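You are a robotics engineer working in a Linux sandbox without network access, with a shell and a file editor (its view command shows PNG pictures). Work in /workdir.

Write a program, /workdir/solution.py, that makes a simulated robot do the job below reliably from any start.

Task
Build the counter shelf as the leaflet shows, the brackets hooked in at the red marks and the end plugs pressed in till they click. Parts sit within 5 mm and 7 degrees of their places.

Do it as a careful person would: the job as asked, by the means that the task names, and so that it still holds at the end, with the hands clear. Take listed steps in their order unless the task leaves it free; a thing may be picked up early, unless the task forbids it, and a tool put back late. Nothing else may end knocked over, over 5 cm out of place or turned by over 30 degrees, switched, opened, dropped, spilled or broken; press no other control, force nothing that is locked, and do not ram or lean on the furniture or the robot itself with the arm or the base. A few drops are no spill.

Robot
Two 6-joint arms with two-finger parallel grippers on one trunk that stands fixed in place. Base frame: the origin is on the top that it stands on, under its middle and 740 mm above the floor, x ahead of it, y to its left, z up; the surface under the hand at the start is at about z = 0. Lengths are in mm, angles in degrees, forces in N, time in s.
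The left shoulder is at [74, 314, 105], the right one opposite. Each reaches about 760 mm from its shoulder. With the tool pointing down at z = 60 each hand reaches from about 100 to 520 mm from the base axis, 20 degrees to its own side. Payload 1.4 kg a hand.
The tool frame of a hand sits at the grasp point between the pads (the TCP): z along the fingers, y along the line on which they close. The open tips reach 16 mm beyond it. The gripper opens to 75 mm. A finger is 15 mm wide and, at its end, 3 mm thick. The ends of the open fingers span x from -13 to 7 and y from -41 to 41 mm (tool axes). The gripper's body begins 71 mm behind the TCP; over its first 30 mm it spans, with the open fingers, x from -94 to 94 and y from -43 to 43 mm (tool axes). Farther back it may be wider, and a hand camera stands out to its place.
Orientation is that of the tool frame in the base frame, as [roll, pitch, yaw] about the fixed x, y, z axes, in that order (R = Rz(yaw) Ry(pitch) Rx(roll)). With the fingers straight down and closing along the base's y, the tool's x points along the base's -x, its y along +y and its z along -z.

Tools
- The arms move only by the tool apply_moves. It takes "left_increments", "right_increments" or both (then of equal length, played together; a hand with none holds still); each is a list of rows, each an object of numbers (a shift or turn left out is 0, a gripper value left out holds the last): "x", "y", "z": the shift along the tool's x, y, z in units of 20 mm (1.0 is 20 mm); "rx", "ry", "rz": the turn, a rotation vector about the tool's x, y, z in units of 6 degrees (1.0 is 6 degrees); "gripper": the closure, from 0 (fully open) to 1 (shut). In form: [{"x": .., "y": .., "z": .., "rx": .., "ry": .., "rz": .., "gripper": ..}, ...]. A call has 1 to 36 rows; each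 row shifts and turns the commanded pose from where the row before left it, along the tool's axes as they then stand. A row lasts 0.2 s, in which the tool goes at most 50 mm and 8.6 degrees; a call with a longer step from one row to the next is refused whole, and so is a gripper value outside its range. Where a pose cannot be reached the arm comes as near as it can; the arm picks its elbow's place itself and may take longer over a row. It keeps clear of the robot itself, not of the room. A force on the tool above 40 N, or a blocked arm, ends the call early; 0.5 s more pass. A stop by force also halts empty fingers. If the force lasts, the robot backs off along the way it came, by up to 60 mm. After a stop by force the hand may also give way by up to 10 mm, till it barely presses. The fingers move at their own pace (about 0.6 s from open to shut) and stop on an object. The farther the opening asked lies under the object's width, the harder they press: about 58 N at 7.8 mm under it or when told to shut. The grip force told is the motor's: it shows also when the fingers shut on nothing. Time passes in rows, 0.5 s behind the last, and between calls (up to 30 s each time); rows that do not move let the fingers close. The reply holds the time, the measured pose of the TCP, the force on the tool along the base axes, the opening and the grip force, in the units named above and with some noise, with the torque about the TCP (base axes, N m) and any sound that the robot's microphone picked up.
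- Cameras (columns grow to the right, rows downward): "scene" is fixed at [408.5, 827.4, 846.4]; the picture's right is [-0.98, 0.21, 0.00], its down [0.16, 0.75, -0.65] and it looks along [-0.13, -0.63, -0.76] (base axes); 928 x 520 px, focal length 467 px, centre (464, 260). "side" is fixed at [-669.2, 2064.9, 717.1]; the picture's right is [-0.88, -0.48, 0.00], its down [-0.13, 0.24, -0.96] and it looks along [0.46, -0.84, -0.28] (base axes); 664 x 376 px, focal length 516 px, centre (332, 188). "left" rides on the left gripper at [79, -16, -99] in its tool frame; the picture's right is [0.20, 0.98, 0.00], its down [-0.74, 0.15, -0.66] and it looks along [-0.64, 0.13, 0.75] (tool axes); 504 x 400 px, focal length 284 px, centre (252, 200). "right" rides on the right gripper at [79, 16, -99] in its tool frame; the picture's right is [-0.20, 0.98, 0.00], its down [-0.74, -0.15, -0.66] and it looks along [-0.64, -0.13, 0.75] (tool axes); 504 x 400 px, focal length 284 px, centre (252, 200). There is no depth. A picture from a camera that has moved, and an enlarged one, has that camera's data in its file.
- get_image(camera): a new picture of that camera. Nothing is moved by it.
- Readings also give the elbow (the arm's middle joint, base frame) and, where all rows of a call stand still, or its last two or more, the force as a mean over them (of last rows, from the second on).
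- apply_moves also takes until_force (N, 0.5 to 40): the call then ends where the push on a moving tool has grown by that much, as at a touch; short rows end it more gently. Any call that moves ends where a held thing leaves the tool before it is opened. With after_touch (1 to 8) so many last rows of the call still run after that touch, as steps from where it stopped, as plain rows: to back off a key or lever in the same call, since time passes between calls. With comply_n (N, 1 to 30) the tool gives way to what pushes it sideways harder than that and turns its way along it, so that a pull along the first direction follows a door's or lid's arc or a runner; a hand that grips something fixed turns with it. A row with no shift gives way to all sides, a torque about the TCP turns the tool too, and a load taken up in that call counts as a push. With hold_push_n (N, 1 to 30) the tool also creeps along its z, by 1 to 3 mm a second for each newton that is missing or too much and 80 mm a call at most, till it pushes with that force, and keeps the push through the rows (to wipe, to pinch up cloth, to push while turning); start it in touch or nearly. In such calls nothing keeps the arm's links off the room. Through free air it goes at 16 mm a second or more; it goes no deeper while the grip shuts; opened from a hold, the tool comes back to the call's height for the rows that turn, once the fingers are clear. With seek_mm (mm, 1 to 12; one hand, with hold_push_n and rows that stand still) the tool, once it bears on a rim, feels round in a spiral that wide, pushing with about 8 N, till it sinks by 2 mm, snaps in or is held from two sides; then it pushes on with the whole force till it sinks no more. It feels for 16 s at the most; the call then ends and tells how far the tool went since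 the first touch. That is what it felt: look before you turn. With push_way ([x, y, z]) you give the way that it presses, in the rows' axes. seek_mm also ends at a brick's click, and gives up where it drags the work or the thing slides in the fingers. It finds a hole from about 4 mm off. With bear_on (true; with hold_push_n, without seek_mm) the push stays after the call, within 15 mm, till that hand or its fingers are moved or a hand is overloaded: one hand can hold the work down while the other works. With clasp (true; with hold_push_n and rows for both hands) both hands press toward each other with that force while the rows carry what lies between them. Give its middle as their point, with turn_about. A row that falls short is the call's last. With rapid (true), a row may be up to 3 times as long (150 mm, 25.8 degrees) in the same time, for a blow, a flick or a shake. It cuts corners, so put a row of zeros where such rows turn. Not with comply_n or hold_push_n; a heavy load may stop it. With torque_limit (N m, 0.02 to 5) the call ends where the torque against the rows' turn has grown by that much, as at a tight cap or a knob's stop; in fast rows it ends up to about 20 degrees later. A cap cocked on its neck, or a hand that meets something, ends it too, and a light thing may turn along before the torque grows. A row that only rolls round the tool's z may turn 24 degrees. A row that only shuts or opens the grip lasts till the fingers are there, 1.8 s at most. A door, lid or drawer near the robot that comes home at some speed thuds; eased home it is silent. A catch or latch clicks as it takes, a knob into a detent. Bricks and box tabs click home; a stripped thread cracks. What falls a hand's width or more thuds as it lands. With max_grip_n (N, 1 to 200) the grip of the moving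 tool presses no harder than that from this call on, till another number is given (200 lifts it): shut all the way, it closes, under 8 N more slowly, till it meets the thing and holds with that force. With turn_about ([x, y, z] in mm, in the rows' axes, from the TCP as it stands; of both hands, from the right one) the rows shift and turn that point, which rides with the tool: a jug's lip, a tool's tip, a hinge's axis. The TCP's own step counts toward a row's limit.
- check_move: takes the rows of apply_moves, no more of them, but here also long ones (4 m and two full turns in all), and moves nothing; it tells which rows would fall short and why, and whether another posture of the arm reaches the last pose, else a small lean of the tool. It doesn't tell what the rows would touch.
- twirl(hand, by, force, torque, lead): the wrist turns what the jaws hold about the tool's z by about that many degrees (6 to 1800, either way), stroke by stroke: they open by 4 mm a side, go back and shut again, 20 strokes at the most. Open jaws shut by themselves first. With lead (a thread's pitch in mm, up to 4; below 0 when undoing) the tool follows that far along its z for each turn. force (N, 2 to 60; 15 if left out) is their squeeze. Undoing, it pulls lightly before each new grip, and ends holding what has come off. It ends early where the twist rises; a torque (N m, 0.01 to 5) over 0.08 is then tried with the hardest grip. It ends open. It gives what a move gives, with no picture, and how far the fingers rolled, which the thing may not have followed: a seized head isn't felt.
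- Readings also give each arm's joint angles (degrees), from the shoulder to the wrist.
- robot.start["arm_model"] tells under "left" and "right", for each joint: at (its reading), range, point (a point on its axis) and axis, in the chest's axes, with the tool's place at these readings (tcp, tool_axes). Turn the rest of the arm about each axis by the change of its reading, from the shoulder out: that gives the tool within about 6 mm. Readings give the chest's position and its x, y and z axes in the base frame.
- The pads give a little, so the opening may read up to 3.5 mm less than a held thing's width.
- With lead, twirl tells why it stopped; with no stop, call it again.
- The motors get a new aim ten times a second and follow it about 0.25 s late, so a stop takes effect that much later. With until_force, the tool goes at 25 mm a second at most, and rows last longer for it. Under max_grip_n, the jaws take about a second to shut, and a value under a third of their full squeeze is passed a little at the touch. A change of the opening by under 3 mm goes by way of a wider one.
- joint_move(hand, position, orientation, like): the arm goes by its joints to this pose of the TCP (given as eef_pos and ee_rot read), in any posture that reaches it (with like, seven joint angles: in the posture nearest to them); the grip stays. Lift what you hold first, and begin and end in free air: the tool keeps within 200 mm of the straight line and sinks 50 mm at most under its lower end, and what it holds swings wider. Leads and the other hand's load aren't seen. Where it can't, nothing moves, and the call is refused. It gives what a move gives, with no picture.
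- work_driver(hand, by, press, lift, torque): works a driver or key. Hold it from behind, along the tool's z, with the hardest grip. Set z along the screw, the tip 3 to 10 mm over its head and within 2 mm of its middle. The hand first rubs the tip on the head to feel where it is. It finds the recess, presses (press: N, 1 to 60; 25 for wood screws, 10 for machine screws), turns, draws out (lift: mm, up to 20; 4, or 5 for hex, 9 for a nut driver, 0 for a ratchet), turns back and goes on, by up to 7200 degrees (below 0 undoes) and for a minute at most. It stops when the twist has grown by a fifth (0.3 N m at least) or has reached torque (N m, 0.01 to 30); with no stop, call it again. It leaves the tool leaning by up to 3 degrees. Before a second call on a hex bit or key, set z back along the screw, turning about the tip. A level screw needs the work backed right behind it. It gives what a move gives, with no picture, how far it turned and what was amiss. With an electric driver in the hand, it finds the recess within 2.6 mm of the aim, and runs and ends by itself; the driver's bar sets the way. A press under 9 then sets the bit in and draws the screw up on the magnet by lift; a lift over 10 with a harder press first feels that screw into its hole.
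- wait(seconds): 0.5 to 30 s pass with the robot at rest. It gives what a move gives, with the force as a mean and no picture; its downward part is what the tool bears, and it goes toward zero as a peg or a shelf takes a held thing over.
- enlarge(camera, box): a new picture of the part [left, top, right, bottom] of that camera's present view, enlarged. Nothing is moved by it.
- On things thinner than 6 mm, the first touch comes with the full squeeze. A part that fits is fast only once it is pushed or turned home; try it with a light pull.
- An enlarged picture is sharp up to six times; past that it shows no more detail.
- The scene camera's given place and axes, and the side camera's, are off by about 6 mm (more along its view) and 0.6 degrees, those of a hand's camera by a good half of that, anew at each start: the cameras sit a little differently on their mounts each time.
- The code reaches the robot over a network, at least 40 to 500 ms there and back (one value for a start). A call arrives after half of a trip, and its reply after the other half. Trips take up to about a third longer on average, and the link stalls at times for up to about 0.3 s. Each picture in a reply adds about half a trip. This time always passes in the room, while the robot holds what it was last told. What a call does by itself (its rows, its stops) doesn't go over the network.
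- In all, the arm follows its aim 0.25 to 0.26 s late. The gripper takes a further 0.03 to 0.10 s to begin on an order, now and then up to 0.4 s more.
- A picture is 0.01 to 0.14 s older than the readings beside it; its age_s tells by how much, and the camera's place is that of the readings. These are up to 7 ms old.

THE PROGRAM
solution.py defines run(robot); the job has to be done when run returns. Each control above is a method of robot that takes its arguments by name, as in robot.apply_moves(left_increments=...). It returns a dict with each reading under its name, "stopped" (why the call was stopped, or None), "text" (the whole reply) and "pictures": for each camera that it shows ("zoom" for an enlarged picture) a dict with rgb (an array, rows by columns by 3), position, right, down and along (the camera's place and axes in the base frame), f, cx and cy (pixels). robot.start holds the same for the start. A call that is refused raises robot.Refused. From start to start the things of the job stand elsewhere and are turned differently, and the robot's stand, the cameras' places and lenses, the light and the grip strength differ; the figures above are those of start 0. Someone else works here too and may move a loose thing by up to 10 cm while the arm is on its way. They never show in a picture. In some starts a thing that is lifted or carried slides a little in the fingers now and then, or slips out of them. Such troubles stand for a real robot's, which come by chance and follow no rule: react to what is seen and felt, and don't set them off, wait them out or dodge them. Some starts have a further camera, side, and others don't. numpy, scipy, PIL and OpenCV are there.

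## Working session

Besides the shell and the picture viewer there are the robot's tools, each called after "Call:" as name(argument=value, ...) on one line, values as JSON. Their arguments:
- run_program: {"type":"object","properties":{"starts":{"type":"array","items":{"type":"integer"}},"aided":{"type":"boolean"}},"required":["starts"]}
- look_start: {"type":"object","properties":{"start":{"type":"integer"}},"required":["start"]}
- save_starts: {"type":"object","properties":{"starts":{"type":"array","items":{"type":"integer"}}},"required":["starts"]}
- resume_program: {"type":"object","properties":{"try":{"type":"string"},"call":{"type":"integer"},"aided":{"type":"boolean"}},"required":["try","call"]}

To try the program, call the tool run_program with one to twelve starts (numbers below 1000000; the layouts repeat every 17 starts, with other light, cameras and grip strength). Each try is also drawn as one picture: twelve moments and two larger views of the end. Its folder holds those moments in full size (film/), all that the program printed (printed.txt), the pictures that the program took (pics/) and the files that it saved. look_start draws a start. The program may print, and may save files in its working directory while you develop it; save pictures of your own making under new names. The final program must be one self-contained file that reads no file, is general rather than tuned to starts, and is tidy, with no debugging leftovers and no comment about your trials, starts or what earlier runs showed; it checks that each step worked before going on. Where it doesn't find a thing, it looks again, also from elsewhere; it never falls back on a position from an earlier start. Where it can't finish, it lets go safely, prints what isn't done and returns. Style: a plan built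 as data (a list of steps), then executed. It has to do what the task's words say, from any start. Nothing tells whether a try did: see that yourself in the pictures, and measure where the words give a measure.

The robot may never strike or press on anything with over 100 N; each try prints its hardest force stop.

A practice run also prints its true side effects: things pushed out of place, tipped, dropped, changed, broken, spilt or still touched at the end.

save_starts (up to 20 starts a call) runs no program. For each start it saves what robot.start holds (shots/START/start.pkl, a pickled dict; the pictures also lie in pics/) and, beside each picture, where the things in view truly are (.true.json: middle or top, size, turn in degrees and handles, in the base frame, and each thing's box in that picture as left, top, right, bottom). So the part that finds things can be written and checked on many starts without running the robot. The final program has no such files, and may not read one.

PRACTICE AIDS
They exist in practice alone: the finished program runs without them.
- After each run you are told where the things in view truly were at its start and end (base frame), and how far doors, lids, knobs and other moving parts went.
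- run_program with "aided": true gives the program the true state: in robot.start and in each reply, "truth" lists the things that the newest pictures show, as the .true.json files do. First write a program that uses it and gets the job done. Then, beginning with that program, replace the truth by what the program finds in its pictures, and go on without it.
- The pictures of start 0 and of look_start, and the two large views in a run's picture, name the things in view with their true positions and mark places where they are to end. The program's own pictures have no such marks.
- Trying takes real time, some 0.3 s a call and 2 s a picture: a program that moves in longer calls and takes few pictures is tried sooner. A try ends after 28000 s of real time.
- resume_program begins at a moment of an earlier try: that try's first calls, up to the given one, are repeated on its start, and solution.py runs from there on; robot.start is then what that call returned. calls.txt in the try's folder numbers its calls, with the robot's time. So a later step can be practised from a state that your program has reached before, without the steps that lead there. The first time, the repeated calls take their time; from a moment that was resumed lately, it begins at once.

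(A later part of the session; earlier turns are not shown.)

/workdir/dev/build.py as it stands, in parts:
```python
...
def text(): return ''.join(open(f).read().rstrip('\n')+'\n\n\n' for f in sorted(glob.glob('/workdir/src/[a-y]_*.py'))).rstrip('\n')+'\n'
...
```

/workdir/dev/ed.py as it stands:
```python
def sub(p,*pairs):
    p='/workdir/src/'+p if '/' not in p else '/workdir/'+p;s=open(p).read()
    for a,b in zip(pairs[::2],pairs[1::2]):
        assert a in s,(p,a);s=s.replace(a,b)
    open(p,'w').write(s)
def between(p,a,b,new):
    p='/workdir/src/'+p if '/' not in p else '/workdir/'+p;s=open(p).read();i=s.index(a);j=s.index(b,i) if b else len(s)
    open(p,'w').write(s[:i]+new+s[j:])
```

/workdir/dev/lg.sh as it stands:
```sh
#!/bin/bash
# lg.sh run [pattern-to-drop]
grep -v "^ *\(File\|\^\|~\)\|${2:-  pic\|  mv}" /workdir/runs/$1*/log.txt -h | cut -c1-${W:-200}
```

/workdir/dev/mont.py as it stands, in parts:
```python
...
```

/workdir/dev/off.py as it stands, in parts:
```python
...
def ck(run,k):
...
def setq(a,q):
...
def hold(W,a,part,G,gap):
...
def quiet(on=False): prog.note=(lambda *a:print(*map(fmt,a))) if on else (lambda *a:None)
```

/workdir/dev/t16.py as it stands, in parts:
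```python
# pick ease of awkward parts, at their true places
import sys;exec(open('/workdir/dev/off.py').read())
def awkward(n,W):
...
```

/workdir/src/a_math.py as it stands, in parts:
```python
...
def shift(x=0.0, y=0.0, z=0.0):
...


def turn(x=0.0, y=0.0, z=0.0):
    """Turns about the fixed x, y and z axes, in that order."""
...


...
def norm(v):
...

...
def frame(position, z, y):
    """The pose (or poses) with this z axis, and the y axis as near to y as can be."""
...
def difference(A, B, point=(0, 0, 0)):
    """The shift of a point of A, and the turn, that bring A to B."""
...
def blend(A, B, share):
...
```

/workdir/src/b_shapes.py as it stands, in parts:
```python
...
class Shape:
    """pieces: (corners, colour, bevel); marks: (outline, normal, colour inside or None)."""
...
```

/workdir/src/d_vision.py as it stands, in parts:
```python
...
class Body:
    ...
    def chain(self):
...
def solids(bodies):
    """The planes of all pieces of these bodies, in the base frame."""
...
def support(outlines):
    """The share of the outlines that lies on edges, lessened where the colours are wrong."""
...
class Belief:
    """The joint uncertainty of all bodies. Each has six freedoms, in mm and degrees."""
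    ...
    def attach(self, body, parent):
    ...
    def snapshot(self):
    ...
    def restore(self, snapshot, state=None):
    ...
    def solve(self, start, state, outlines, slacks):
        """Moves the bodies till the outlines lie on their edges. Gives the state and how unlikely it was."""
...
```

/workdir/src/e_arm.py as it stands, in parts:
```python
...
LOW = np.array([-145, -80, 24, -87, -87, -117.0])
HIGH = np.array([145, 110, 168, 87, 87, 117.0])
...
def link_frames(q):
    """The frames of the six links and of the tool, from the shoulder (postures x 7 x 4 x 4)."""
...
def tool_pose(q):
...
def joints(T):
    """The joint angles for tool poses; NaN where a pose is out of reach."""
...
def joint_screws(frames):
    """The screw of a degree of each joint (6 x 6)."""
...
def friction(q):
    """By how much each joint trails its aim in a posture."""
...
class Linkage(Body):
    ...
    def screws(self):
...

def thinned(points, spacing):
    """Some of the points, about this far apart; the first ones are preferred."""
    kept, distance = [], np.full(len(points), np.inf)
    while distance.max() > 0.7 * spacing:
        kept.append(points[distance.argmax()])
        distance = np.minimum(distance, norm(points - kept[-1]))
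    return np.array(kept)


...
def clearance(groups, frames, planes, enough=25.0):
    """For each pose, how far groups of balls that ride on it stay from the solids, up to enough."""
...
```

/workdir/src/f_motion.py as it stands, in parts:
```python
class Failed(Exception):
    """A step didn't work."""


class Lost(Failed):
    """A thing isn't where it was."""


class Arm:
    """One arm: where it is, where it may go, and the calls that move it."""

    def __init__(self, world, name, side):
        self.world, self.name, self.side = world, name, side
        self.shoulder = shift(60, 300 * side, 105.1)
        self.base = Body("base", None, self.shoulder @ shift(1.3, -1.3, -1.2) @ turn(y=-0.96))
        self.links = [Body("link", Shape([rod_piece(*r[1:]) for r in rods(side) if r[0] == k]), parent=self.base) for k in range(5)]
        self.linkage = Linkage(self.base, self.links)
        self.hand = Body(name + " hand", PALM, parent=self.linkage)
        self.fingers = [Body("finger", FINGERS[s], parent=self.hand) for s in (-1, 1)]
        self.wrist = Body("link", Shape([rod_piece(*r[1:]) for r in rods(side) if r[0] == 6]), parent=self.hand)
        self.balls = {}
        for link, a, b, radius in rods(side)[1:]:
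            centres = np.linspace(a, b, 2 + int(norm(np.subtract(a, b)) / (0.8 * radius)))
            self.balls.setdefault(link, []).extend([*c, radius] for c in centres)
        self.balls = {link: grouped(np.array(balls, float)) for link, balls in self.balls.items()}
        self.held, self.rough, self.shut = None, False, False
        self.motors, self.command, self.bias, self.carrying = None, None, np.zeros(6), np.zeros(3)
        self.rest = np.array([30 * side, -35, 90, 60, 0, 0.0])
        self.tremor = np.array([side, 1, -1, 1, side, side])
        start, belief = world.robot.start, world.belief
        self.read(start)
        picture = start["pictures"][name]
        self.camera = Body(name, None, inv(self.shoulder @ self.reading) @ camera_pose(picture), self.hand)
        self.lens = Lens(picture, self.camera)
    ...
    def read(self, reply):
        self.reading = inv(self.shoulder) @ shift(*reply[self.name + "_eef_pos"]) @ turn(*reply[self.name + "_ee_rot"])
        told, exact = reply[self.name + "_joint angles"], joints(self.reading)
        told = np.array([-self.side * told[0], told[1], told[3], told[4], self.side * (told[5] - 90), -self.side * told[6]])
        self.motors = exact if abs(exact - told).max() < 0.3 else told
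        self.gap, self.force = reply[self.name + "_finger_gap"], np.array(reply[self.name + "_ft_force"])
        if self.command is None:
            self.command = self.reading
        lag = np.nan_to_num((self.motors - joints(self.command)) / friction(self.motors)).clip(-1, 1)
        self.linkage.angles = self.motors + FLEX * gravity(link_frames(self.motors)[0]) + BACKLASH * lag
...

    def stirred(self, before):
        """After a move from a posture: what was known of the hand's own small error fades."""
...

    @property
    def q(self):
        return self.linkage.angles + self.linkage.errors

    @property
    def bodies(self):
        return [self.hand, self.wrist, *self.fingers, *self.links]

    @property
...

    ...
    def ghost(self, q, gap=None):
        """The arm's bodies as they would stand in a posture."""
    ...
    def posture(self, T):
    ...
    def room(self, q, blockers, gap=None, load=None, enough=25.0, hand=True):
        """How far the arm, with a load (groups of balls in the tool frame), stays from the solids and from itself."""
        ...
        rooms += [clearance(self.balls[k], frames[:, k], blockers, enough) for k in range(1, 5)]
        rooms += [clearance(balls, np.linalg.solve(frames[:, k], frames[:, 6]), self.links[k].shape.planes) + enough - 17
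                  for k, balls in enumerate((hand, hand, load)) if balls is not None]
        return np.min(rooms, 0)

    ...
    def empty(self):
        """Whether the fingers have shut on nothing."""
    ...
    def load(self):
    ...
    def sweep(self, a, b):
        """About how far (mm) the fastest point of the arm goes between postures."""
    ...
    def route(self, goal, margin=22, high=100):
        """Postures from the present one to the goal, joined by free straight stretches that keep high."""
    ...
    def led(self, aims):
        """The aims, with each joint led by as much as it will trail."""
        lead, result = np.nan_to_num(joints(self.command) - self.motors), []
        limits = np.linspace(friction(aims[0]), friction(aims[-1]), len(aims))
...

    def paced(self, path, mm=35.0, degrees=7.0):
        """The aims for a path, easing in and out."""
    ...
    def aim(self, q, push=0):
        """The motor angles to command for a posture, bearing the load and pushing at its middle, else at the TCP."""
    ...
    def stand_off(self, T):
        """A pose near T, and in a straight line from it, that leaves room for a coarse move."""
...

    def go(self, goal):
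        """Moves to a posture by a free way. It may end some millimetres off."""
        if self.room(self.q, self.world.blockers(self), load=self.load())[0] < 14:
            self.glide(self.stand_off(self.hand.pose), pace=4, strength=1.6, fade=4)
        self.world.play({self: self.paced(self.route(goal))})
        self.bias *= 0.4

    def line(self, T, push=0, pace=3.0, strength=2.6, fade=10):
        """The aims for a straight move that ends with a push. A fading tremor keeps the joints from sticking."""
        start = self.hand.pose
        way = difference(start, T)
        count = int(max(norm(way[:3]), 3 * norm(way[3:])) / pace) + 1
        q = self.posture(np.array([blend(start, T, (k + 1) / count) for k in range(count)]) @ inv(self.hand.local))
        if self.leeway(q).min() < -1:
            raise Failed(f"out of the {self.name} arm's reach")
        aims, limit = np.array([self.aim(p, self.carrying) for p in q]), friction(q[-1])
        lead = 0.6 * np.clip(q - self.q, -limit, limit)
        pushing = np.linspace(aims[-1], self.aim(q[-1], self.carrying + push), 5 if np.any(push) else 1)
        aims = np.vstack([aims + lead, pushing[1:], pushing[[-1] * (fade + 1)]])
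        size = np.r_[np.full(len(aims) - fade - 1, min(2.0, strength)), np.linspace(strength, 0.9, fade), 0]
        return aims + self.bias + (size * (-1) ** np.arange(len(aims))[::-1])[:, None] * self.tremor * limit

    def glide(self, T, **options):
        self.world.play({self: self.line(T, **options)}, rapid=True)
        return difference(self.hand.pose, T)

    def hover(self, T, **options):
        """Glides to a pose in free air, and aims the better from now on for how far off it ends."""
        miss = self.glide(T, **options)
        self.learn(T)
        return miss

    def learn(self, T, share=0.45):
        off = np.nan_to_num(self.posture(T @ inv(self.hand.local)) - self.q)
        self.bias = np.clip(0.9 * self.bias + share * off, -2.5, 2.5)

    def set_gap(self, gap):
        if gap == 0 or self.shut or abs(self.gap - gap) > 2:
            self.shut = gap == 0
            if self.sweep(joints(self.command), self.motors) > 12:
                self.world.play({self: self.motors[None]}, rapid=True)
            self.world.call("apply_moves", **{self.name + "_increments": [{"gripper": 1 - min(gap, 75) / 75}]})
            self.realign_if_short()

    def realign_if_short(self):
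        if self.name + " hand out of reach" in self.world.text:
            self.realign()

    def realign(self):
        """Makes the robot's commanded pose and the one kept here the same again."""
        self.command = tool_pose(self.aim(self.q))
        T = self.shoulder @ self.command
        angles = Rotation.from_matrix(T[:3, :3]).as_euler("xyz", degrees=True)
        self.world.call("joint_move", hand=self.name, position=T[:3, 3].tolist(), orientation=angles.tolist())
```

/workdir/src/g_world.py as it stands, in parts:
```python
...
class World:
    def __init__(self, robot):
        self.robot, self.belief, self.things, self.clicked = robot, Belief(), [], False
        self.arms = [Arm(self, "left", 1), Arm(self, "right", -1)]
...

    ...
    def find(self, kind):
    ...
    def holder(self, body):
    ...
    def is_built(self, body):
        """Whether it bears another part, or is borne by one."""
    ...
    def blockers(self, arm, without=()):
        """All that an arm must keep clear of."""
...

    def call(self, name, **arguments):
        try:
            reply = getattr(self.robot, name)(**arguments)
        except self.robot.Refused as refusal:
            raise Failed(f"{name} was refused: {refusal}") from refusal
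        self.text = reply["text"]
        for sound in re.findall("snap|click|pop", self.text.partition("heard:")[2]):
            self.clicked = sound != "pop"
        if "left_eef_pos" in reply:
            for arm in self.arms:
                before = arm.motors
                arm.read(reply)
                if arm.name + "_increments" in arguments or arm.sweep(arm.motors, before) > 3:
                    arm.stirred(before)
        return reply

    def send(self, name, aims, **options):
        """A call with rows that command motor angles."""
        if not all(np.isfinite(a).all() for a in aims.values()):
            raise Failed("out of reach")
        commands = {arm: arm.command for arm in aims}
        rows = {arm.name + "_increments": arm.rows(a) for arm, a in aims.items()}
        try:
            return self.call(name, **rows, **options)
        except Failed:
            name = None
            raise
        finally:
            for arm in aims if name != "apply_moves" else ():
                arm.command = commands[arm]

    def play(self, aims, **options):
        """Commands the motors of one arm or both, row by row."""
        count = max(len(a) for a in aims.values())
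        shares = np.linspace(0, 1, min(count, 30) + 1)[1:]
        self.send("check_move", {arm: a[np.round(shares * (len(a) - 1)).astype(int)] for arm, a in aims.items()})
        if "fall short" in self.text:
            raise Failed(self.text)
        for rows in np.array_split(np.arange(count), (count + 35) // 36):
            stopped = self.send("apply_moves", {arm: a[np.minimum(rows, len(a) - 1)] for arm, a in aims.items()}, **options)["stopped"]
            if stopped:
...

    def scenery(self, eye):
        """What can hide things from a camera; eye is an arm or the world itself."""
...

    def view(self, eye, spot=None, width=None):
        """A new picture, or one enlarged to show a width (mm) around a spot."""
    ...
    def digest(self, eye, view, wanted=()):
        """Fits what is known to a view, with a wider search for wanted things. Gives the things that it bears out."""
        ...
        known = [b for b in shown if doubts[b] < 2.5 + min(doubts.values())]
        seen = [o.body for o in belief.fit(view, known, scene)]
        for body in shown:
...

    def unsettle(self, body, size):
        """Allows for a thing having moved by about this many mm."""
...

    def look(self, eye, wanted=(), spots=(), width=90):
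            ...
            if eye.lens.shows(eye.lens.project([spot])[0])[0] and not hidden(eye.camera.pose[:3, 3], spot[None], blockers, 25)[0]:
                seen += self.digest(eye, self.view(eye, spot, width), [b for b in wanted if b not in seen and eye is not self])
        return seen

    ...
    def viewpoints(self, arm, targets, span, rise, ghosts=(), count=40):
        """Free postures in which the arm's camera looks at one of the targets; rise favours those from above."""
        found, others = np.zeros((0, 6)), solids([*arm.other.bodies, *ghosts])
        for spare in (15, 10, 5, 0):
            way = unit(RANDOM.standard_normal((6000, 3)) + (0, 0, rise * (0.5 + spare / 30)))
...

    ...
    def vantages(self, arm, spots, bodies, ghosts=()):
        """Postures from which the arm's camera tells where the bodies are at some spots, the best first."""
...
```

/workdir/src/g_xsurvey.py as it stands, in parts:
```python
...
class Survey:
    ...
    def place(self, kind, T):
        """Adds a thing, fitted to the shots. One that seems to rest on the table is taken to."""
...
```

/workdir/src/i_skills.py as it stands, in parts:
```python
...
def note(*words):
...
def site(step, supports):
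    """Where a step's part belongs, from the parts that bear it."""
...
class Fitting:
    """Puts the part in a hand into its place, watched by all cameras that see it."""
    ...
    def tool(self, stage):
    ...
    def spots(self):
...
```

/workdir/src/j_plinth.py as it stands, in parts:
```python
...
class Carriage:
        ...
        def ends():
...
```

```bash
cd /workdir; W=150 dev/lg.sh 026_start38 "  pic\|  mv\|CHECKP\| pre \| at \|back\|lift\|gap\|try \|pegs" | sed -n '/===== lower board 0/,$p' | head -90; grep -h "stopped\|Stopped\|STOP" runs/026_*/log.txt | cut -c1-220 | head
```

```text
  507 c310 ===== lower board 0
  507 c310 [389.9 -264.5 55.7] 10.65 ['right', 'left', 'right']
  507 c310 [378.1 592.4 54.7] 11.60 ['left', 'right']
  507 c310 leg left [150.2 -37.0 4.6] [-0.9 0.5 0.0] [-0.5 -0.9 0.0] 9.20 0.31 18.00 0.00
  535 c325 slid [0.4 -2.9 -0.2 0.6 -0.5 4.2]
  535 c325 ===== lower board 1
  535 c325 [376.4 588.7 80.3] 11.91 ['left', 'right']
  535 c325 leg left [151.3 -38.9 4.4] [-0.9 0.4 -0.0] [-0.4 -0.9 -0.0] 9.00 1.00 18.00 0.00
  535 c325 leg right [-72.9 -39.6 4.6] [-0.3 0.9 0.0] [0.9 0.3 0.0] 9.20 0.61 18.00 0.00
  549 c331 slid [-1.9 -1.0 0.0 -0.1 -0.2 -4.3]
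  553 c333 offer [3.5 -1.1 -0.2 -0.1 0.2 0.3]
  574 c349 slid [-4.3 1.8 -0.0 0.1 0.1 -0.2]
  585 c353 ===== lower board 2
  585 c353 [339.7 -73.4 447.0] 13.57 ['right']
  585 c353 leg right [-77.1 -36.5 4.6] [-0.3 0.9 0.0] [0.9 0.3 -0.0] 9.30 1.00 18.00 0.00
  585 c354 FAILED right hand would fall short: row 24, 25, 26, 27, 28, 29 (row 24: the arm would meet the other arm; short by 45.0 mm and 8.0 degrees;
  585 c354    why Failed [''] ['fit_part', 'run', 'approach', 'go', 'play', 'play']
  594 c357 STOPPED apply_moves stopped in row 25 (right hand): the held thing left the tool; the commanded pose is now the measured one
  594 c357 SOUND heard: thud
  594 c357 ===== lower board 3
  594 c357 [345.6 -527.8 190.8] 13.48 ['right']
  594 c357 leg right [-77.1 -36.5 4.6] [-0.3 0.9 0.0] [0.9 0.3 -0.0] 0.50 1.00 18.00 0.00
  602 c359    why Lost ['board'] ['fit_part', 'run', 'check_hold']
  605 c365 ===== lower board 4
  639 c388 SURVEY rounds 5 missing [] cpu 19.33
  650 c390 [389.9 -264.8 55.7] 10.66 ['right', 'left', 'right']
  650 c390 [505.5 -602.3 6.8] 0.00 []
  650 c390 leg right [-1.0 -39.9 4.6] [0.2 1.0 0.0] [-1.0 0.2 0.0] 9.20 0.83 18.00 0.00
  672 c403 slid [0.0 -0.3 -0.0 0.2 -0.1 0.2]
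  672 c403 leg left [-24.0 39.9 4.6] [-0.2 -1.0 0.0] [-1.0 0.2 0.0] 9.20 0.81 18.00 0.00
  680 c406 slid [-0.0 -0.1 -0.0 -0.1 0.0 -0.5]
  683 c408 offer [0.5 0.8 0.9 0.0 0.1 -0.2]
  716 c430 slid [-1.1 -1.5 0.0 0.1 -0.4 1.8]
  722 c432 leg right [-72.9 -29.6 4.6] [-0.3 0.9 0.0] [0.9 0.3 0.0] 9.20 0.62 18.00 0.00
  725 c435 slid [-0.7 1.1 0.0 -0.1 -0.2 0.6]
  728 c437 offer [-0.3 -2.7 2.2 -0.2 0.3 -0.4]
  754 c454 slid [-1.2 -2.4 0.1 -0.0 0.3 1.2]
  775 c462 slid [-4.1 1.6 0.1 0.1 0.2 3.9]
  775 c466 first [9.9 35.3 20.1] doubt [0.8 0.4 0.8]
  784 c472 miss [1.1 3.7 0.7] doubt [0.7 0.3 0.7]
  790 c478 miss [0.7 1.0 0.6] doubt [0.7 0.3 0.6]
  796 c484 stage 1 [0.4 0.1 3.4] [-0.2 -1.0 -1.5]
  804 c489 stage 2 [0.7 0.4 7.5] [-0.3 -0.3 0.8]
  812 c497 first [0.6 2.8 3.7] doubt [1.2 0.5 1.2]
  812 c497 watcher False
  820 c507 miss [1.0 1.3 1.7] doubt [1.2 0.4 1.0]
  826 c513 stage 1 [1.1 1.3 1.9] [0.1 -0.8 -1.7]
  834 c518 stage 2 [0.6 1.3 7.5] [0.0 -1.3 0.5]
  842 c526 first [1.0 3.5 1.7] doubt [2.2 1.8 2.1]
  842 c526 watcher False
  851 c536 miss [1.3 2.2 1.5] doubt [1.8 0.5 1.7]
  857 c542 stage 1 [1.8 2.7 2.4] [-0.1 0.8 -2.1]
  865 c547 stage 2 [0.8 2.2 7.3] [-0.3 -0.6 -0.7]
  873 c555 first [1.4 3.1 2.4] doubt [2.6 1.8 2.5]
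  873 c555 watcher False
  882 c565 miss [2.0 2.7 1.6] doubt [2.6 1.8 2.5]
  888 c571 stage 1 [1.4 2.6 3.6] [-0.7 -0.4 -2.3]
  896 c576 stage 2 [1.9 2.6 7.0] [-0.5 -0.2 0.4]
  904 c584 first [1.1 2.0 3.4] doubt [2.8 0.6 2.4]
  904 c584 watcher False
  913 c594 miss [0.4 0.4 1.7] doubt [2.8 0.6 2.4]
  919 c600 stage 1 [1.4 1.9 3.4] [0.0 -0.6 -2.3]
  927 c605 stage 2 [1.0 1.6 7.3] [-0.4 -0.4 -0.1]
  935 c609 FAILED the lower board doesn't go in
  935 c609    why Failed [''] ['fit_part', 'run']
  937 c610 ===== lower board 5
  937 c610 [300.9 117.4 134.7] 13.53 ['right']
  937 c610 leg right [-77.2 -29.9 4.7] [-0.4 0.9 0.0] [0.9 0.4 0.0] 9.00 1.00 18.00 0.00
  942 c615 slid [-1.0 0.3 0.1 0.0 0.2 -0.6]
  942 c619 first [0.3 16.1 20.5] doubt [2.9 0.7 2.3]
  942 c619 watcher False
  953 c629 miss [0.8 0.2 3.7] doubt [2.5 0.5 2.2]
  959 c635 stage 1 [0.3 0.4 2.4] [-1.0 -0.8 -2.1]
  967 c640 stage 2 [1.0 0.3 7.3] [-0.2 -0.2 0.5]
  975 c648 first [0.6 3.2 3.5] doubt [2.8 1.2 2.5]
  975 c648 watcher False
  984 c658 miss [0.8 1.0 1.3] doubt [2.4 0.6 2.3]
  990 c664 stage 1 [1.2 1.6 3.6] [0.0 -0.6 -1.2]
  998 c669 stage 2 [1.4 1.6 7.7] [-0.2 -2.1 0.7]
 1006 c677 first [2.0 3.9 3.3] doubt [2.6 0.6 2.5]
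 1006 c677 watcher False
 1014 c687 miss [1.3 0.7 3.0] doubt [2.5 0.5 2.5]
 1020 c693 stage 1 [1.0 2.5 0.3] [0.0 0.7 -1.3]
 1028 c698 stage 2 [1.0 3.1 7.4] [-0.8 -0.1 0.2]
 1036 c706 first [0.9 2.1 2.2] doubt [3.1 1.8 3.0]
 1036 c706 watcher False
 1044 c716 miss [1.1 0.3 3.0] doubt [3.1 1.8 3.0]
 1051 c722 stage 1 [1.1 1.4 4.7] [0.0 -0.3 -1.7]
 1059 c727 stage 2 [2.9 1.6 6.8] [-0.7 -1.7 0.2]
 1067 c735 first [0.9 1.1 1.5] doubt [3.3 1.8 3.2]
  430 c228 STOPPED apply_moves stopped in row 10 (right hand): the arm was blocked; the commanded pose is now the measured one
  430 c228 FAILED stopped in row 10 (right hand): the arm was blocked; the commanded pose is now the measured one
  436 c231 STOPPED apply_moves stopped in row 9 (right hand): the arm was blocked; the commanded pose is now the measured one
  436 c231 FAILED stopped in row 9 (right hand): the arm was blocked; the commanded pose is now the measured one
  443 c234 STOPPED apply_moves stopped in row 23 (right hand): the arm was blocked; the commanded pose is now the measured one
  239 c107 STOPPED apply_moves stopped in row 12 (left hand): the held thing left the tool; the commanded pose is now the measured one
  239 c107 FAILED stopped in row 12 (left hand): the held thing left the tool; the commanded pose is now the measured one
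  594 c357 STOPPED apply_moves stopped in row 25 (right hand): the held thing left the tool; the commanded pose is now the measured one
 1902 c1151 STOPPED apply_moves stopped in row 1 (left hand): the held thing left the tool; the commanded pose is now the measured one
```

```bash
cd /workdir; ls runs/026_start38; cat runs/026_start38/*.txt | grep -i "slid\|slip" | grep -v "^ *[0-9]* c[0-9]" | cut -c1-400 | head -8; grep -h "fall short" runs/026_*/text.txt | cut -c1-420 | awk 'NR%6==1' | head -6
```

```text
calls.txt
ck_0.pkl
ck_1.pkl
ck_2.pkl
ck_3.pkl
ck_4.pkl
ck_5.pkl
film
film.png
log.txt
o
pics
printed.txt
rec.pkl
solution.py
text.txt
truth.txt
683 check_move left hand would fall short: row 4, 6, 8, 10, 11, 13, 15, 17, 19 (row 4: the arm would meet the robot's body; short by 3.0 mm and 0.0 degrees; another posture of the arm reaches the last pose)
764 check_move left hand would fall short: row 4, 6, 7, 8, 9, 10, 11, 12, 13, 14, 15, 17, 19, 20 (row 4: the arm would meet the robot's body; short by 25.0 mm and 4.0 degrees; no clear posture reaches the last pose from here)
1235 check_move left hand would fall short: row 11, 12 (row 11: the arm would meet the robot's body; short by 11.0 mm and 2.0 degrees; no clear posture reaches the last pose from here; it does with the tool turned by [-7.0, 10.0, -9.0] degrees about the base axes)
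364 check_move right hand would fall short: row 1, 2, 3, 4, 5, 6, 7, 8, 9, 10, 11, 12, 13, 14, 15, 16, 17, 18, 19, 20 (row 1: joint 6 at its end (1 is at the shoulder); short by 10.0 mm and 4.0 degrees; no clear posture reaches the last pose from here; it does with the tool turned by [-1.0, 11.0, -10.0] degrees about the base axes)
```

```bash
cd /workdir; cat runs/026_start38/printed.txt | cut -c1-600 | head -20; W=170 dev/lg.sh 026_start38 "  mv\|CHECKP\| pre \| at \|back\|lift\|gap\|try \|pegs" | sed -n '/ 775 c462 slid/,/ 842 c526 first/p' | head -50
```

```text
Not done: lower board, lower rail, upper left bracket, upper right bracket, upper board, upper rail, left plug, right plug.
  775 c462 slid [-4.1 1.6 0.1 0.1 0.2 3.9]
  775 c463   pic157 right 0.3s lef0.8 upr0.8 pli0.8 *bra0.7 rai0.8 plu0.8 *boa0.8 MISS bracket
  775 c464   pic158 right 0.3s boa0.6 lef0.8 upr0.9 pli0.9 bra0.7 rai0.4 MISS bracket
  775 c465   pic159 scene 0.3s boa0.6 upr0.8 pli0.8 bra0.8
  775 c466   pic160 scene 0.2s rig0.7 upr0.6 boa0.7 upr0.8 pli0.8 rai0.9 bra0.8 bra0.8 plu0.8
  775 c466 first [9.9 35.3 20.1] doubt [0.8 0.4 0.8]
  784 c469   pic161 right 0.2s *boa0.9 lef0.7 upr0.8 pli0.8 *bra0.6 bra0.9 rai0.9 plu0.8 MISS bracket
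  784 c470   pic162 right 0.2s boa0.8 lef0.8 upr0.7 pli0.7 bra0.6 bra0.8 rai0.8 MISS bracket
  784 c471   pic163 scene 0.1s boa0.6 upr0.8 pli0.8
  784 c472   pic164 scene 0.2s rig0.7 upr0.6 boa0.7 upr0.8 pli0.7 rai0.9 bra0.8 bra0.6 plu0.8
  784 c472 miss [1.1 3.7 0.7] doubt [0.7 0.3 0.7]
  790 c475   pic165 right 0.2s *boa0.9 lef0.7 upr0.8 pli0.8 *bra0.7 rai0.9 plu0.8 MISS bracket
  790 c476   pic166 right 0.1s boa0.8 lef0.8 upr0.7 pli0.6 bra0.6 bra1.0 rai0.9 MISS bracket
  790 c477   pic167 scene 0.1s boa0.6 upr0.8 pli0.8
  790 c478   pic168 scene 0.2s rig0.7 upr0.6 boa0.7 upr0.8 pli0.8 rai0.9 bra0.8 bra0.5 plu0.8
  790 c478 miss [0.7 1.0 0.6] doubt [0.7 0.3 0.6]
  796 c481   pic169 right 0.3s lef0.7 upr0.8 pli0.8 *bra0.7 rai0.9 plu0.7 *boa0.8 MISS bracket
  796 c482   pic170 right 0.3s boa0.7 lef0.8 upr0.7 pli0.9 bra0.6 rai0.9 MISS bracket
  796 c483   pic171 scene 0.1s boa0.6 upr0.8 pli0.8
  796 c484   pic172 scene 0.2s rig0.7 upr0.6 boa0.7 upr0.8 pli0.7 rai0.9 bra0.8 bra0.6 plu0.9
  796 c484 stage 1 [0.4 0.1 3.4] [-0.2 -1.0 -1.5]
  804 c487   pic173 right 0.3s lef0.8 upr0.8 pli0.8 bra0.5 rai0.9 plu0.8 *boa0.8 MISS bracket MISS bracket
  804 c488   pic174 scene 0.1s boa0.6 upr0.8 pli0.8 bra0.4
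  804 c489   pic175 scene 0.2s rig0.8 upr0.6 boa0.7 upr0.8 pli0.8 rai0.9 bra0.8 plu0.9
  804 c489 stage 2 [0.7 0.4 7.5] [-0.3 -0.3 0.8]
  812 c494   pic176 right 0.3s lef0.8 upr0.8 pli0.8 *bra0.7 bra1.0 rai0.9 plu0.8 *boa0.8 MISS bracket
  812 c495   pic177 right 0.4s boa0.8 lef0.8 upr0.6 pli0.7 bra0.6 bra0.8 rai0.9 MISS bracket
  812 c496   pic178 scene 0.1s boa0.6 upr0.8 pli0.8
  812 c497   pic179 scene 0.2s rig0.7 upr0.6 boa0.8 upr0.8 pli0.8 rai0.9 bra0.8 bra0.4 plu0.8
  812 c497 first [0.6 2.8 3.7] doubt [1.2 0.5 1.2]
  812 c497 watcher False
  812 c498   pic180 right 0.2s *boa0.8 lef0.7 upr0.8 pli0.8 *bra0.7 bra0.8 rai0.9 plu0.8 MISS bracket
  812 c499   pic181 right 0.2s boa0.7 lef0.8 upr0.6 pli0.7 bra0.6 bra0.9 rai0.9 MISS bracket
  812 c500   pic182 scene 0.1s boa0.6 upr0.8 pli0.8
  812 c501   pic183 scene 0.2s rig0.7 upr0.6 boa0.8 upr0.8 pli0.8 rai0.9 bra0.8 bra0.5 plu0.8
  820 c504   pic184 right 0.2s *boa0.9 lef0.7 upr0.8 pli0.8 *bra0.7 bra1.0 rai0.9 plu0.9 MISS bracket
  820 c505   pic185 right 0.2s boa0.8 lef0.8 upr0.7 pli0.7 bra0.6 bra0.9 rai0.9 MISS bracket
  820 c506   pic186 scene 0.1s boa0.6 upr0.8 pli0.8
  820 c507   pic187 scene 0.2s rig0.8 upr0.6 boa0.8 upr0.8 pli0.8 rai0.9 bra0.8 bra0.6 plu0.8
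  820 c507 miss [1.0 1.3 1.7] doubt [1.2 0.4 1.0]
  826 c510   pic188 right 0.3s lef0.7 upr0.8 pli0.8 *bra0.7 rai0.9 plu0.8 *boa0.8 MISS bracket
  826 c511   pic189 right 0.4s boa0.7 lef0.8 upr0.6 pli0.9 bra0.6 rai0.9 MISS bracket
  826 c512   pic190 scene 0.1s boa0.6 upr0.8 pli0.8 bra0.5
  826 c513   pic191 scene 0.2s rig0.8 upr0.6 boa0.7 upr0.8 pli0.8 rai0.9 bra0.8 bra0.8 plu0.9
  826 c513 stage 1 [1.1 1.3 1.9] [0.1 -0.8 -1.7]
  834 c516   pic192 right 0.3s lef0.8 upr0.8 pli0.8 rai0.9 plu0.8 *boa0.9 MISS bracket MISS bracket
  834 c517   pic193 scene 0.1s boa0.6 upr0.8 pli0.8 bra0.4
  834 c518   pic194 scene 0.2s rig0.8 upr0.6 boa0.7 upr0.8 pli0.7 rai0.9 bra0.8 bra0.5 plu0.9
  834 c518 stage 2 [0.6 1.3 7.5] [0.0 -1.3 0.5]
  842 c523   pic195 right 0.4s lef0.7 upr0.8 pli0.8 rai0.9 plu0.8 *boa0.9 *bra0.7 MISS bracket
```

```bash
cd /workdir; cat > dev/t23.py <<'E'
exec(open('/workdir/dev/off.py').read())
quiet(True)
W,built=ck('026_start38',5)
step=PLAN[5];sup=[built[n] for n in step.on];place=site(step,sup)
arm=W.arms[1];part=W.find('board')[0]
G=frame((-77.2,-29.9,4.6),(-0.37,0.93,0),(0,0,1))
if (G[:3,0]@(0.9,0.4,0))<0: G=G@turn(z=180)
hold(W,arm,part,G,9.2)
F=Fitting(arm,step,sup,place);setq(arm,arm.posture(F.tool(0)));print(arm.q)
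w=arm.other
ghosts=[b for k in range(3) for b in arm.ghost(arm.posture(F.tool(k)))]+arm.ghost(arm.posture(F.tool(None)@shift(z=-BACK)),75)
print('spots',F.spots(), 'left q',w.q)
tg=np.vstack([F.spots(),np.mean(F.spots(),0)])
q=W.viewpoints(w,tg,(130,330),0.5,ghosts);print(len(q))
q=W.vantages(w,F.spots(),[part,*sup],ghosts);print(q)
print('room here',w.room(w.q,W.blockers(w)), w.room(w.q,solids(arm.bodies),enough=70),w.room(w.q,solids([part]),enough=70))
for p in q:
    t=time.time()
    try: print(len(w.route(p)),time.time()-t)
    except Failed as e: print(e,time.time()-t)
E
export OMP_NUM_THREADS=1; python3 dev/t23.py
```

```text
[ 88.14  44.61  98.23 -55.04 -66.86 -92.58]
spots [[297.06 237.73 122.6 ]
 [296.22  -2.27 122.85]] left q [ 31.9  -35.22  89.52  59.97  -0.56   0.11]
0
[]
room here [21.44] [21.] [70.]
```

```bash
cd /workdir; python3 dev/mont.py 2 0 0.8 runs/026_start38/o/{173,174,175,176}.jpg; grep -n "board" runs/026_start38/calls.txt | head -3
```

```text
(no output)
```

View /workdir/v/m.png

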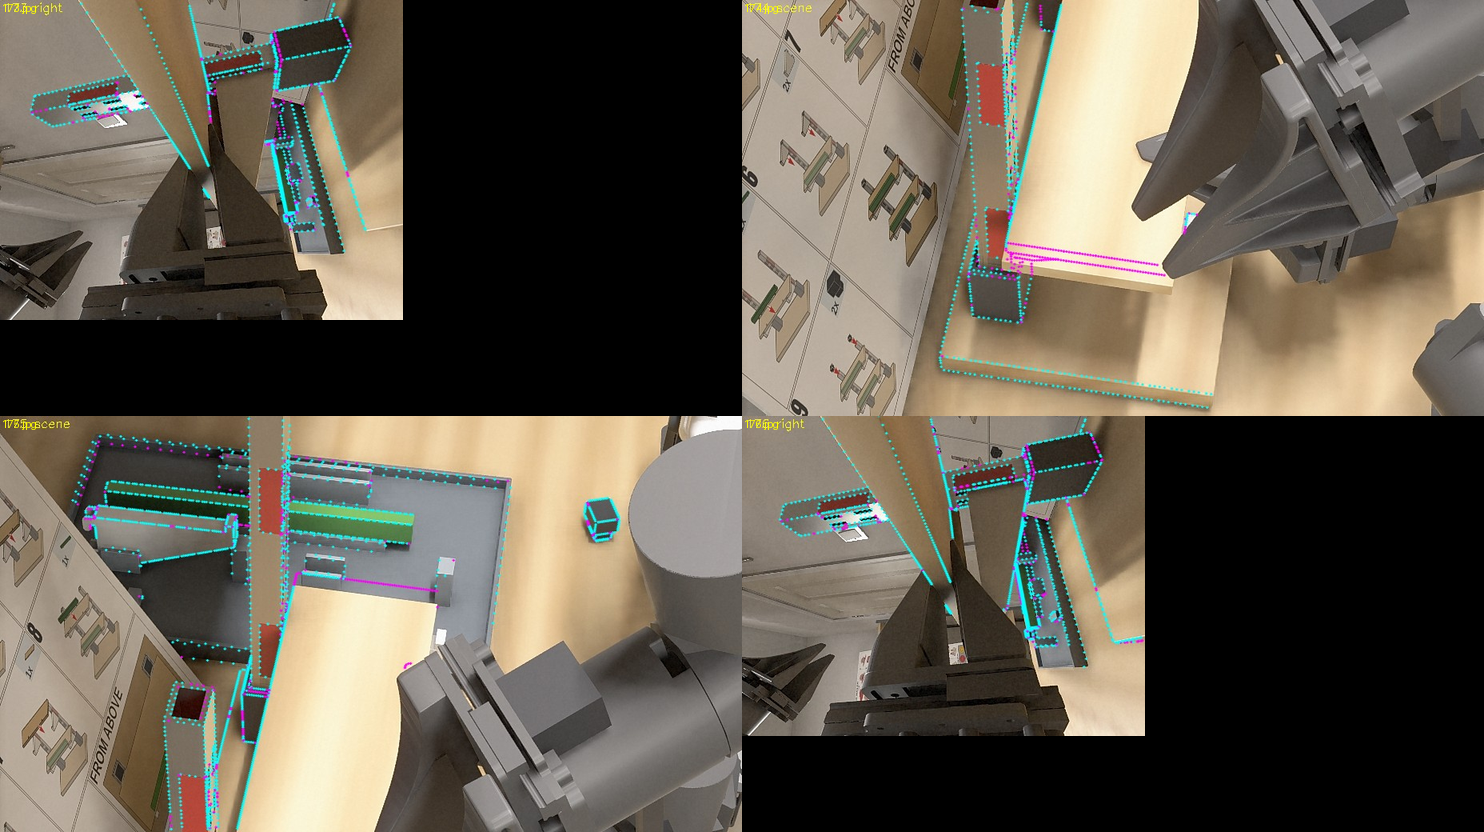

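```bash
cd /workdir; cp -r src src_026; cat > /tmp/e1.py <<'E'
exec(open('/workdir/dev/ed.py').read())
between('f_motion.py','class Failed','class Arm:','''class Failed(Exception):
    """A step didn't work."""


class Barred(Failed):
    """The robot can't make a move."""


class Lost(Exception):
    """A thing isn't where it was."""


''')
sub('f_motion.py',
'self.held, self.rough, self.shut = None, False, False','self.held, self.rough, self.shut, self.adrift = None, False, False, False',
'''        rooms += [clearance(balls, np.linalg.solve(frames[:, k], frames[:, 6]), self.links[k].shape.planes) + enough - 17
                  for k, balls in enumerate((hand, hand, load)) if balls is not None]
''','''        rooms += [(clearance(balls, np.linalg.solve(frames[:, k], frames[:, 6]), self.links[k].shape.planes) - 5) * enough / 13
                  for k, balls in enumerate((hand, hand, load)) if balls is not None]
        rooms.append(clearance(hand, frames[:, 6], FEET.planes) * enough / 13)
''',
'''    @property
    def bodies(self):''','''    @property
    def commanded(self):
        """The motor angles that the robot was last told."""
        q = joints(self.command)
        return q if np.isfinite(q).all() else self.motors

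    @property
    def bodies(self):''',
'lag = np.nan_to_num((self.motors - joints(self.command)) / friction(self.motors)).clip(-1, 1)','lag = ((self.motors - self.commanded) / friction(self.motors)).clip(-1, 1)',
'lead, result = np.nan_to_num(joints(self.command) - self.motors), []','lead, result = self.commanded - self.motors, []',
)
between('f_motion.py','    def go(self, goal):','    def hover(','''    def go(self, goal):
        """Moves to a posture by a free way. It may end some millimetres off."""
        if self.room(self.q, self.world.blockers(self), load=self.load())[0] < 14:
            with contextlib.suppress(Barred):
                self.glide(self.stand_off(self.hand.pose), pace=4, strength=1.6, fade=4)
        for margin in (22, 35, 50):
            with contextlib.suppress(*[Barred] * (margin < 50)):
                self.world.play({self: self.paced(self.route(goal, margin))})
                break
        self.bias *= 0.4
        if self.adrift:
            self.realign()

    def within_range(self, q):
        """The posture nearest to q that the joints allow; the other joints keep the tool's place."""
        over = q - np.clip(q, LOW + self.linkage.errors, HIGH + self.linkage.errors)
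        if not abs(over).max() < 8:
            raise Barred(f"out of the {self.name} arm's reach")
        if over.any():
            frames = link_frames(q)[0]
            J = np.linalg.solve(screws(frames[6]), joint_screws(frames)) * np.repeat((1, 1.5), 3)[:, None]
            q = q - over + np.linalg.lstsq(J * (over == 0), J @ over, rcond=None)[0]
        return q

    def line(self, T, push=0, pace=3.0, strength=2.6, fade=10, tremor=1.0):
        """The aims for a straight move that ends with a push. A fading tremor keeps the joints from sticking."""
        start = self.hand.pose
        way = difference(start, T)
        count = int(max(norm(way[:3]), 3 * norm(way[3:])) / pace) + 1
        q = self.posture(np.array([blend(start, T, (k + 1) / count) for k in range(count)]) @ inv(self.hand.local))
        q = np.array([self.within_range(p) for p in q])
        aims, limit = np.array([self.aim(p, self.carrying) for p in q]), friction(q[-1])
        lead = (1 - 0.4 * tremor) * np.clip(q - self.q, -limit, limit)
        pushing = np.linspace(aims[-1], self.aim(q[-1], self.carrying + push), 5 if np.any(push) else 1)
        aims = np.vstack([aims + lead, pushing[1:], pushing[[-1] * (fade + 1)]])
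        size = tremor * np.r_[np.full(len(aims) - fade - 1, min(2.0, strength)), np.linspace(strength, 0.9, fade), 0]
        return aims + self.bias + (size * (-1) ** np.arange(len(aims))[::-1])[:, None] * self.tremor * limit

    def glide(self, T, **options):
        """Moves straight to a pose, with less tremor where there is no room for it. Gives how far off it ends."""
        for tremor in (1.0, 0.6, 0.0):
            with contextlib.suppress(*[Barred] * (tremor > 0)):
                self.world.play({self: self.line(T, tremor=tremor, **options)}, rapid=True)
                return difference(self.hand.pose, T)

''')
between('f_motion.py','    def set_gap(',None,'''    def set_gap(self, gap):
        if gap == 0 or self.shut or abs(self.gap - gap) > 2:
            self.shut = gap == 0
            if self.sweep(self.commanded, self.aim(self.q)) > 12:
                with contextlib.suppress(Barred):
                    self.world.play({self: self.aim(self.q)[None]}, rapid=True)
            self.world.call("apply_moves", **{self.name + "_increments": [{"gripper": 1 - min(gap, 75) / 75}]})

    def realign(self):
        """In free air, makes the robot's commanded pose and the one kept here the same again."""
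        command = tool_pose(np.clip(self.aim(self.q), LOW + 1, HIGH - 1))
        T = self.shoulder @ command
        angles = Rotation.from_matrix(T[:3, :3]).as_euler("xyz", degrees=True)
        with contextlib.suppress(Barred):
            if not self.world.call("joint_move", hand=self.name, position=T[:3, 3].tolist(), orientation=angles.tolist())["stopped"]:
                self.command, self.adrift = command, False
''')
sub('e_arm.py','''

def thinned(''','''FEET = Shape([(box((18, 102), (y - 106, y + 106), (0, 62)), GREY, 0) for y in (-300, 300)])    # the robot keeps its hands out


def thinned(''')
between('g_world.py','    def call(self','    def scenery(','''    def call(self, name, **arguments):
        """Calls the robot and takes in its reply."""
        try:
            reply = getattr(self.robot, name)(**arguments)
        except self.robot.Refused as refusal:
            raise Barred(f"{name} was refused: {refusal}") from refusal
        self.text = reply["text"]
        for sound in re.findall("snap|click|pop", self.text.partition("heard:")[2]):
            self.clicked = sound != "pop"
        for arm in self.arms if "left_eef_pos" in reply else ():
            before = arm.motors
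            arm.read(reply)
            if arm.name + "_increments" in arguments or arm.sweep(arm.motors, before) > 3:
                arm.stirred(before)
            if reply["stopped"]:
                arm.command = arm.reading
            arm.adrift |= bool(reply["stopped"]) or arm.name + " hand out of reach" in self.text
        for arm in self.arms:
            if arm.held and arm.empty():
                part, arm.held = arm.held, None
                self.belief.attach(part, None)
                raise Lost(part)
        return reply

    def send(self, name, aims, **options):
        """A call with rows that command motor angles."""
        commands = {arm: arm.command for arm in aims}
        rows = {arm.name + "_increments": arm.rows(a) for arm, a in aims.items()}
        try:
            return self.call(name, **rows, **options)
        except Barred:
            name = None
            raise
        finally:
            for arm in aims if name != "apply_moves" else ():
                arm.command = commands[arm]

    def play(self, aims, **options):
        """Commands the motors of one arm or both, row by row."""
        if not all(np.isfinite(tool_pose(a)).all() for a in aims.values()):
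            raise Barred("out of reach")
        first = 2 + int(max(abs(a[0] - arm.commanded).max() for arm, a in aims.items()) / (7 if options.get("rapid") else 2.5))
        aims = {arm: np.vstack([np.linspace(arm.commanded, a[0], first)[1:-1], a]) for arm, a in aims.items()}
        count = max(len(a) for a in aims.values())
        shares = np.linspace(0, 1, min(count, 30) + 1)[1:]
        self.send("check_move", {arm: a[np.round(shares * (len(a) - 1)).astype(int)] for arm, a in aims.items()})
        if "fall short" in self.text:
            raise Barred(self.text)
        for rows in np.array_split(np.arange(count), (count + 35) // 36):
            stopped = self.send("apply_moves", {arm: a[np.minimum(rows, len(a) - 1)] for arm, a in aims.items()}, **options)["stopped"]
            if stopped:
                raise Failed(stopped)

''')
between('g_world.py','        seen = [o.body for o in belief.fit(view, known','    def unsettle(','''        outlines = belief.fit(view, known, scene)
        outlines += [o for body in shown if body not in known for o in belief.fit(view, [body], scene, 0.5, 3)]
        seen = {o.body: support([o]) for o in outlines}
        for root in dict.fromkeys(b.chain()[-1] if self.is_built(b) else b for b in wanted):
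            group = [b for b in shown if root in b.chain()]
            for size in (3, 8, 20) if root.name in FIXTURES else (3, 8):
                before = np.mean([seen.get(b, 0) for b in group]) if root in group else 1
                if before < (0.35 if root.name in FIXTURES else 0.75):
                    start = belief.snapshot()
                    self.unsettle(root, size)
                    found = {o.body: support([o]) for o in belief.fit(view, group, scene, 0.55, 12 if root.name in FIXTURES else 3)}
                    if sum(found.values()) / len(group) > before + (0.25 if root.name in FIXTURES else 0.08):
                        note("re-found", root.name, size, before, *found.values())
                        seen.update(found)
                    else:
                        belief.restore(start)
        return list(seen)

''')
sub('g_world.py',
'''                seen += self.digest(eye, self.view(eye, spot, width), [b for b in wanted if b not in seen and eye is not self])''',
'''                unsure = [b for b in wanted if self.holder(b) or not (b in seen or eye is self or self.is_built(b))]
                seen += self.digest(eye, self.view(eye, spot, width), unsure)''',
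'for spare in (15, 10, 5, 0):','for spare in (15, 10, 5, 0, -6):',
'self.robot, self.belief, self.things, self.clicked = robot, Belief(), [], False','self.robot, self.belief, self.things, self.mishaps, self.clicked = robot, Belief(), [], [], False')
E
python3 /tmp/e1.py; cat dev/fake.py | head -70; grep -n "stopped" runs/026_start38/text.txt | sed -n 1,2p | cut -c1-900; grep -n "out of reach" runs/026_*/text.txt | head -3 | cut -c1-300
```

```text
import numpy as np,pickle,os,sys
sys.path.insert(0,'/workdir/dev');import kin
from scipy.spatial.transform import Rotation as Ro
class Fake:
    class Refused(Exception): pass
    def __init__(s,n):
        s.start=pickle.load(open(f'/workdir/shots/{n}/start.pkl','rb'));s.T={h:kin.reading(s.start,h) for h in kin.SIDE};s.t=0;s.gap={h:75. for h in kin.SIDE}
    def reply(s,**k):
        r=dict(s.start,stopped=None,text='',clock=s.t)
        for h,T in s.T.items():
            r[h+'_eef_pos']=T[:3,3].tolist();r[h+'_ee_rot']=Ro.from_matrix(T[:3,:3]).as_euler('xyz',degrees=True).tolist();r[h+'_joint angles']=kin.qlike(h,kin.ik(h,T));r[h+'_finger_gap']=s.gap[h]
        r.update(k);return r
    def apply_moves(s,**k):
        n=0
        for h in s.T:
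            for row in k.get(h+'_increments',[]):
                p=np.array([row.get(c,0) for c in 'xyz'])*20;v=np.array([row.get('r'+c,0) for c in 'xyz'])*6;m=3 if k.get('rapid') else 1
                assert np.linalg.norm(p)<50*m and np.linalg.norm(v)<8.6*m,(p,v)
                s.T[h]=s.T[h]@kin.pose(kin.rot(v),p)
                if 'gripper' in row: s.gap[h]=75*(1-row['gripper']) if row['gripper']<1 else s.w
            n=max(n,len(k.get(h+'_increments',[])))
        assert 0<n<=36
        s.t+=.2*n+.7;return s.reply()
    def check_move(s,**k): return dict(text='',stopped=None)
    def joint_move(s,**k): return s.reply()
    def get_image(s,camera): s.t+=.5;return s.reply()
    def enlarge(s,camera,box): s.t+=.5;return dict(pictures={'zoom':s.start['pictures'][camera]},stopped=None,text='')
if __name__=='__main__':
    n=int(sys.argv[1]);os.makedirs(f'/tmp/start{n}',exist_ok=True);os.chdir(f'/tmp/start{n}')
    g={};exec(open('/workdir/solution.py').read(),g);R=Fake(n);P=g['prog']
    P.World.digest=lambda s,e,v,wanted=(),**k:list(wanted);P.World.find_fingers=lambda s,a:True;P.Fitting.miss=lambda s,k:np.zeros(3);P.Fitting.press=(lambda f:lambda s:f(s) or True)(P.Fitting.press)
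    def so(arm,part,grasp,f=P.shut_on): R.w=float(grasp.width);f(arm,part,grasp)
    P.shut_on=so;P.View.__init__=lambda s,p,c:(P.Lens.__init__(s,p,c),setattr(s,'rgb',np.zeros((2,2,3))))[0]
    if os.path.exists('log.txt'): open('log.txt','w')
    g['run'](R);print('time',R.t)
357:357 apply_moves clock: 593.7 | left_eef_pos: [259.5, 411.0, 367.3] | left_ee_rot: [-177.3, 63.8, -149.1] | left_ft_force: [-0.4, 1.0, 0.3] | left_torque: [0.02, 0.0, 0.01] | left_finger_gap: 26.5 | left_finger_force: 0.2 | left_joint angles: [-31.2, -35.0, 0.0, 89.3, 61.9, 87.0, -0.1] | left_elbow: [-51.9, 231.8, 321.0] | right_eef_pos: [372.0, -521.5, 275.7] | right_ee_rot: [-99.2, 53.1, -173.5] | right_ft_force: [-1.1, 0.7, -0.9] | right_torque: [0.0, 0.07, -0.03] | right_finger_gap: 0.0 | right_finger_force: 42.0 | right_joint angles: [-11.0, -8.5, 0.0, 117.4, -6.0, 154.6, -24.8] | right_elbow: [41.0, -295.9, 366.0] | right joints allow a turn about the tool's z of: [140.0, -90.0] | chest position: [0.0, -0.1, 105.1] | chest axes: [[1.0, 0.0, 0.0], [0.0, 1.0, 0.0], [0.0, 0.0, 1.0]] | heard: thud | stopped in row 25 (right hand): the held thing left the tool; the commanded pose is 
runs/026_start38/text.txt:368:368 apply_moves clock: 607.9 | left_eef_pos: [259.5, 411.0, 367.3] | left_ee_rot: [-177.3, 63.8, -149.1] | left_ft_force: [-0.3, -0.2, 0.3] | left_torque: [-0.04, 0.02, 0.01] | left_finger_gap: 26.5 | left_finger_force: 0.1 | left_joint angles: [-31.2, -35.0, 0.0, 89.3,
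runs/026_start40/text.txt:839:839 apply_moves clock: 1410.8 | left_eef_pos: [256.6, 422.0, 369.2] | left_ee_rot: [175.2, 64.7, -152.9] | left_ft_force: [-0.3, 1.0, 0.6] | left_mean force: [0.07, -0.08, -0.27] | left_torque: [0.0, -0.02, 0.01] | left_finger_gap: 26.7 | left_finger_force: 0.0 | left_j
runs/026_start41/text.txt:203:203 apply_moves clock: 415.9 | left_eef_pos: [362.4, 196.6, 171.3] | left_ee_rot: [-159.8, 81.7, -162.0] | left_ft_force: [-0.2, -0.8, 0.3] | left_mean force: [-0.16, 0.31, 0.04] | left_torque: [0.0, 0.0, 0.0] | left_finger_gap: 43.8 | left_finger_force: 0.0 | left_join
```

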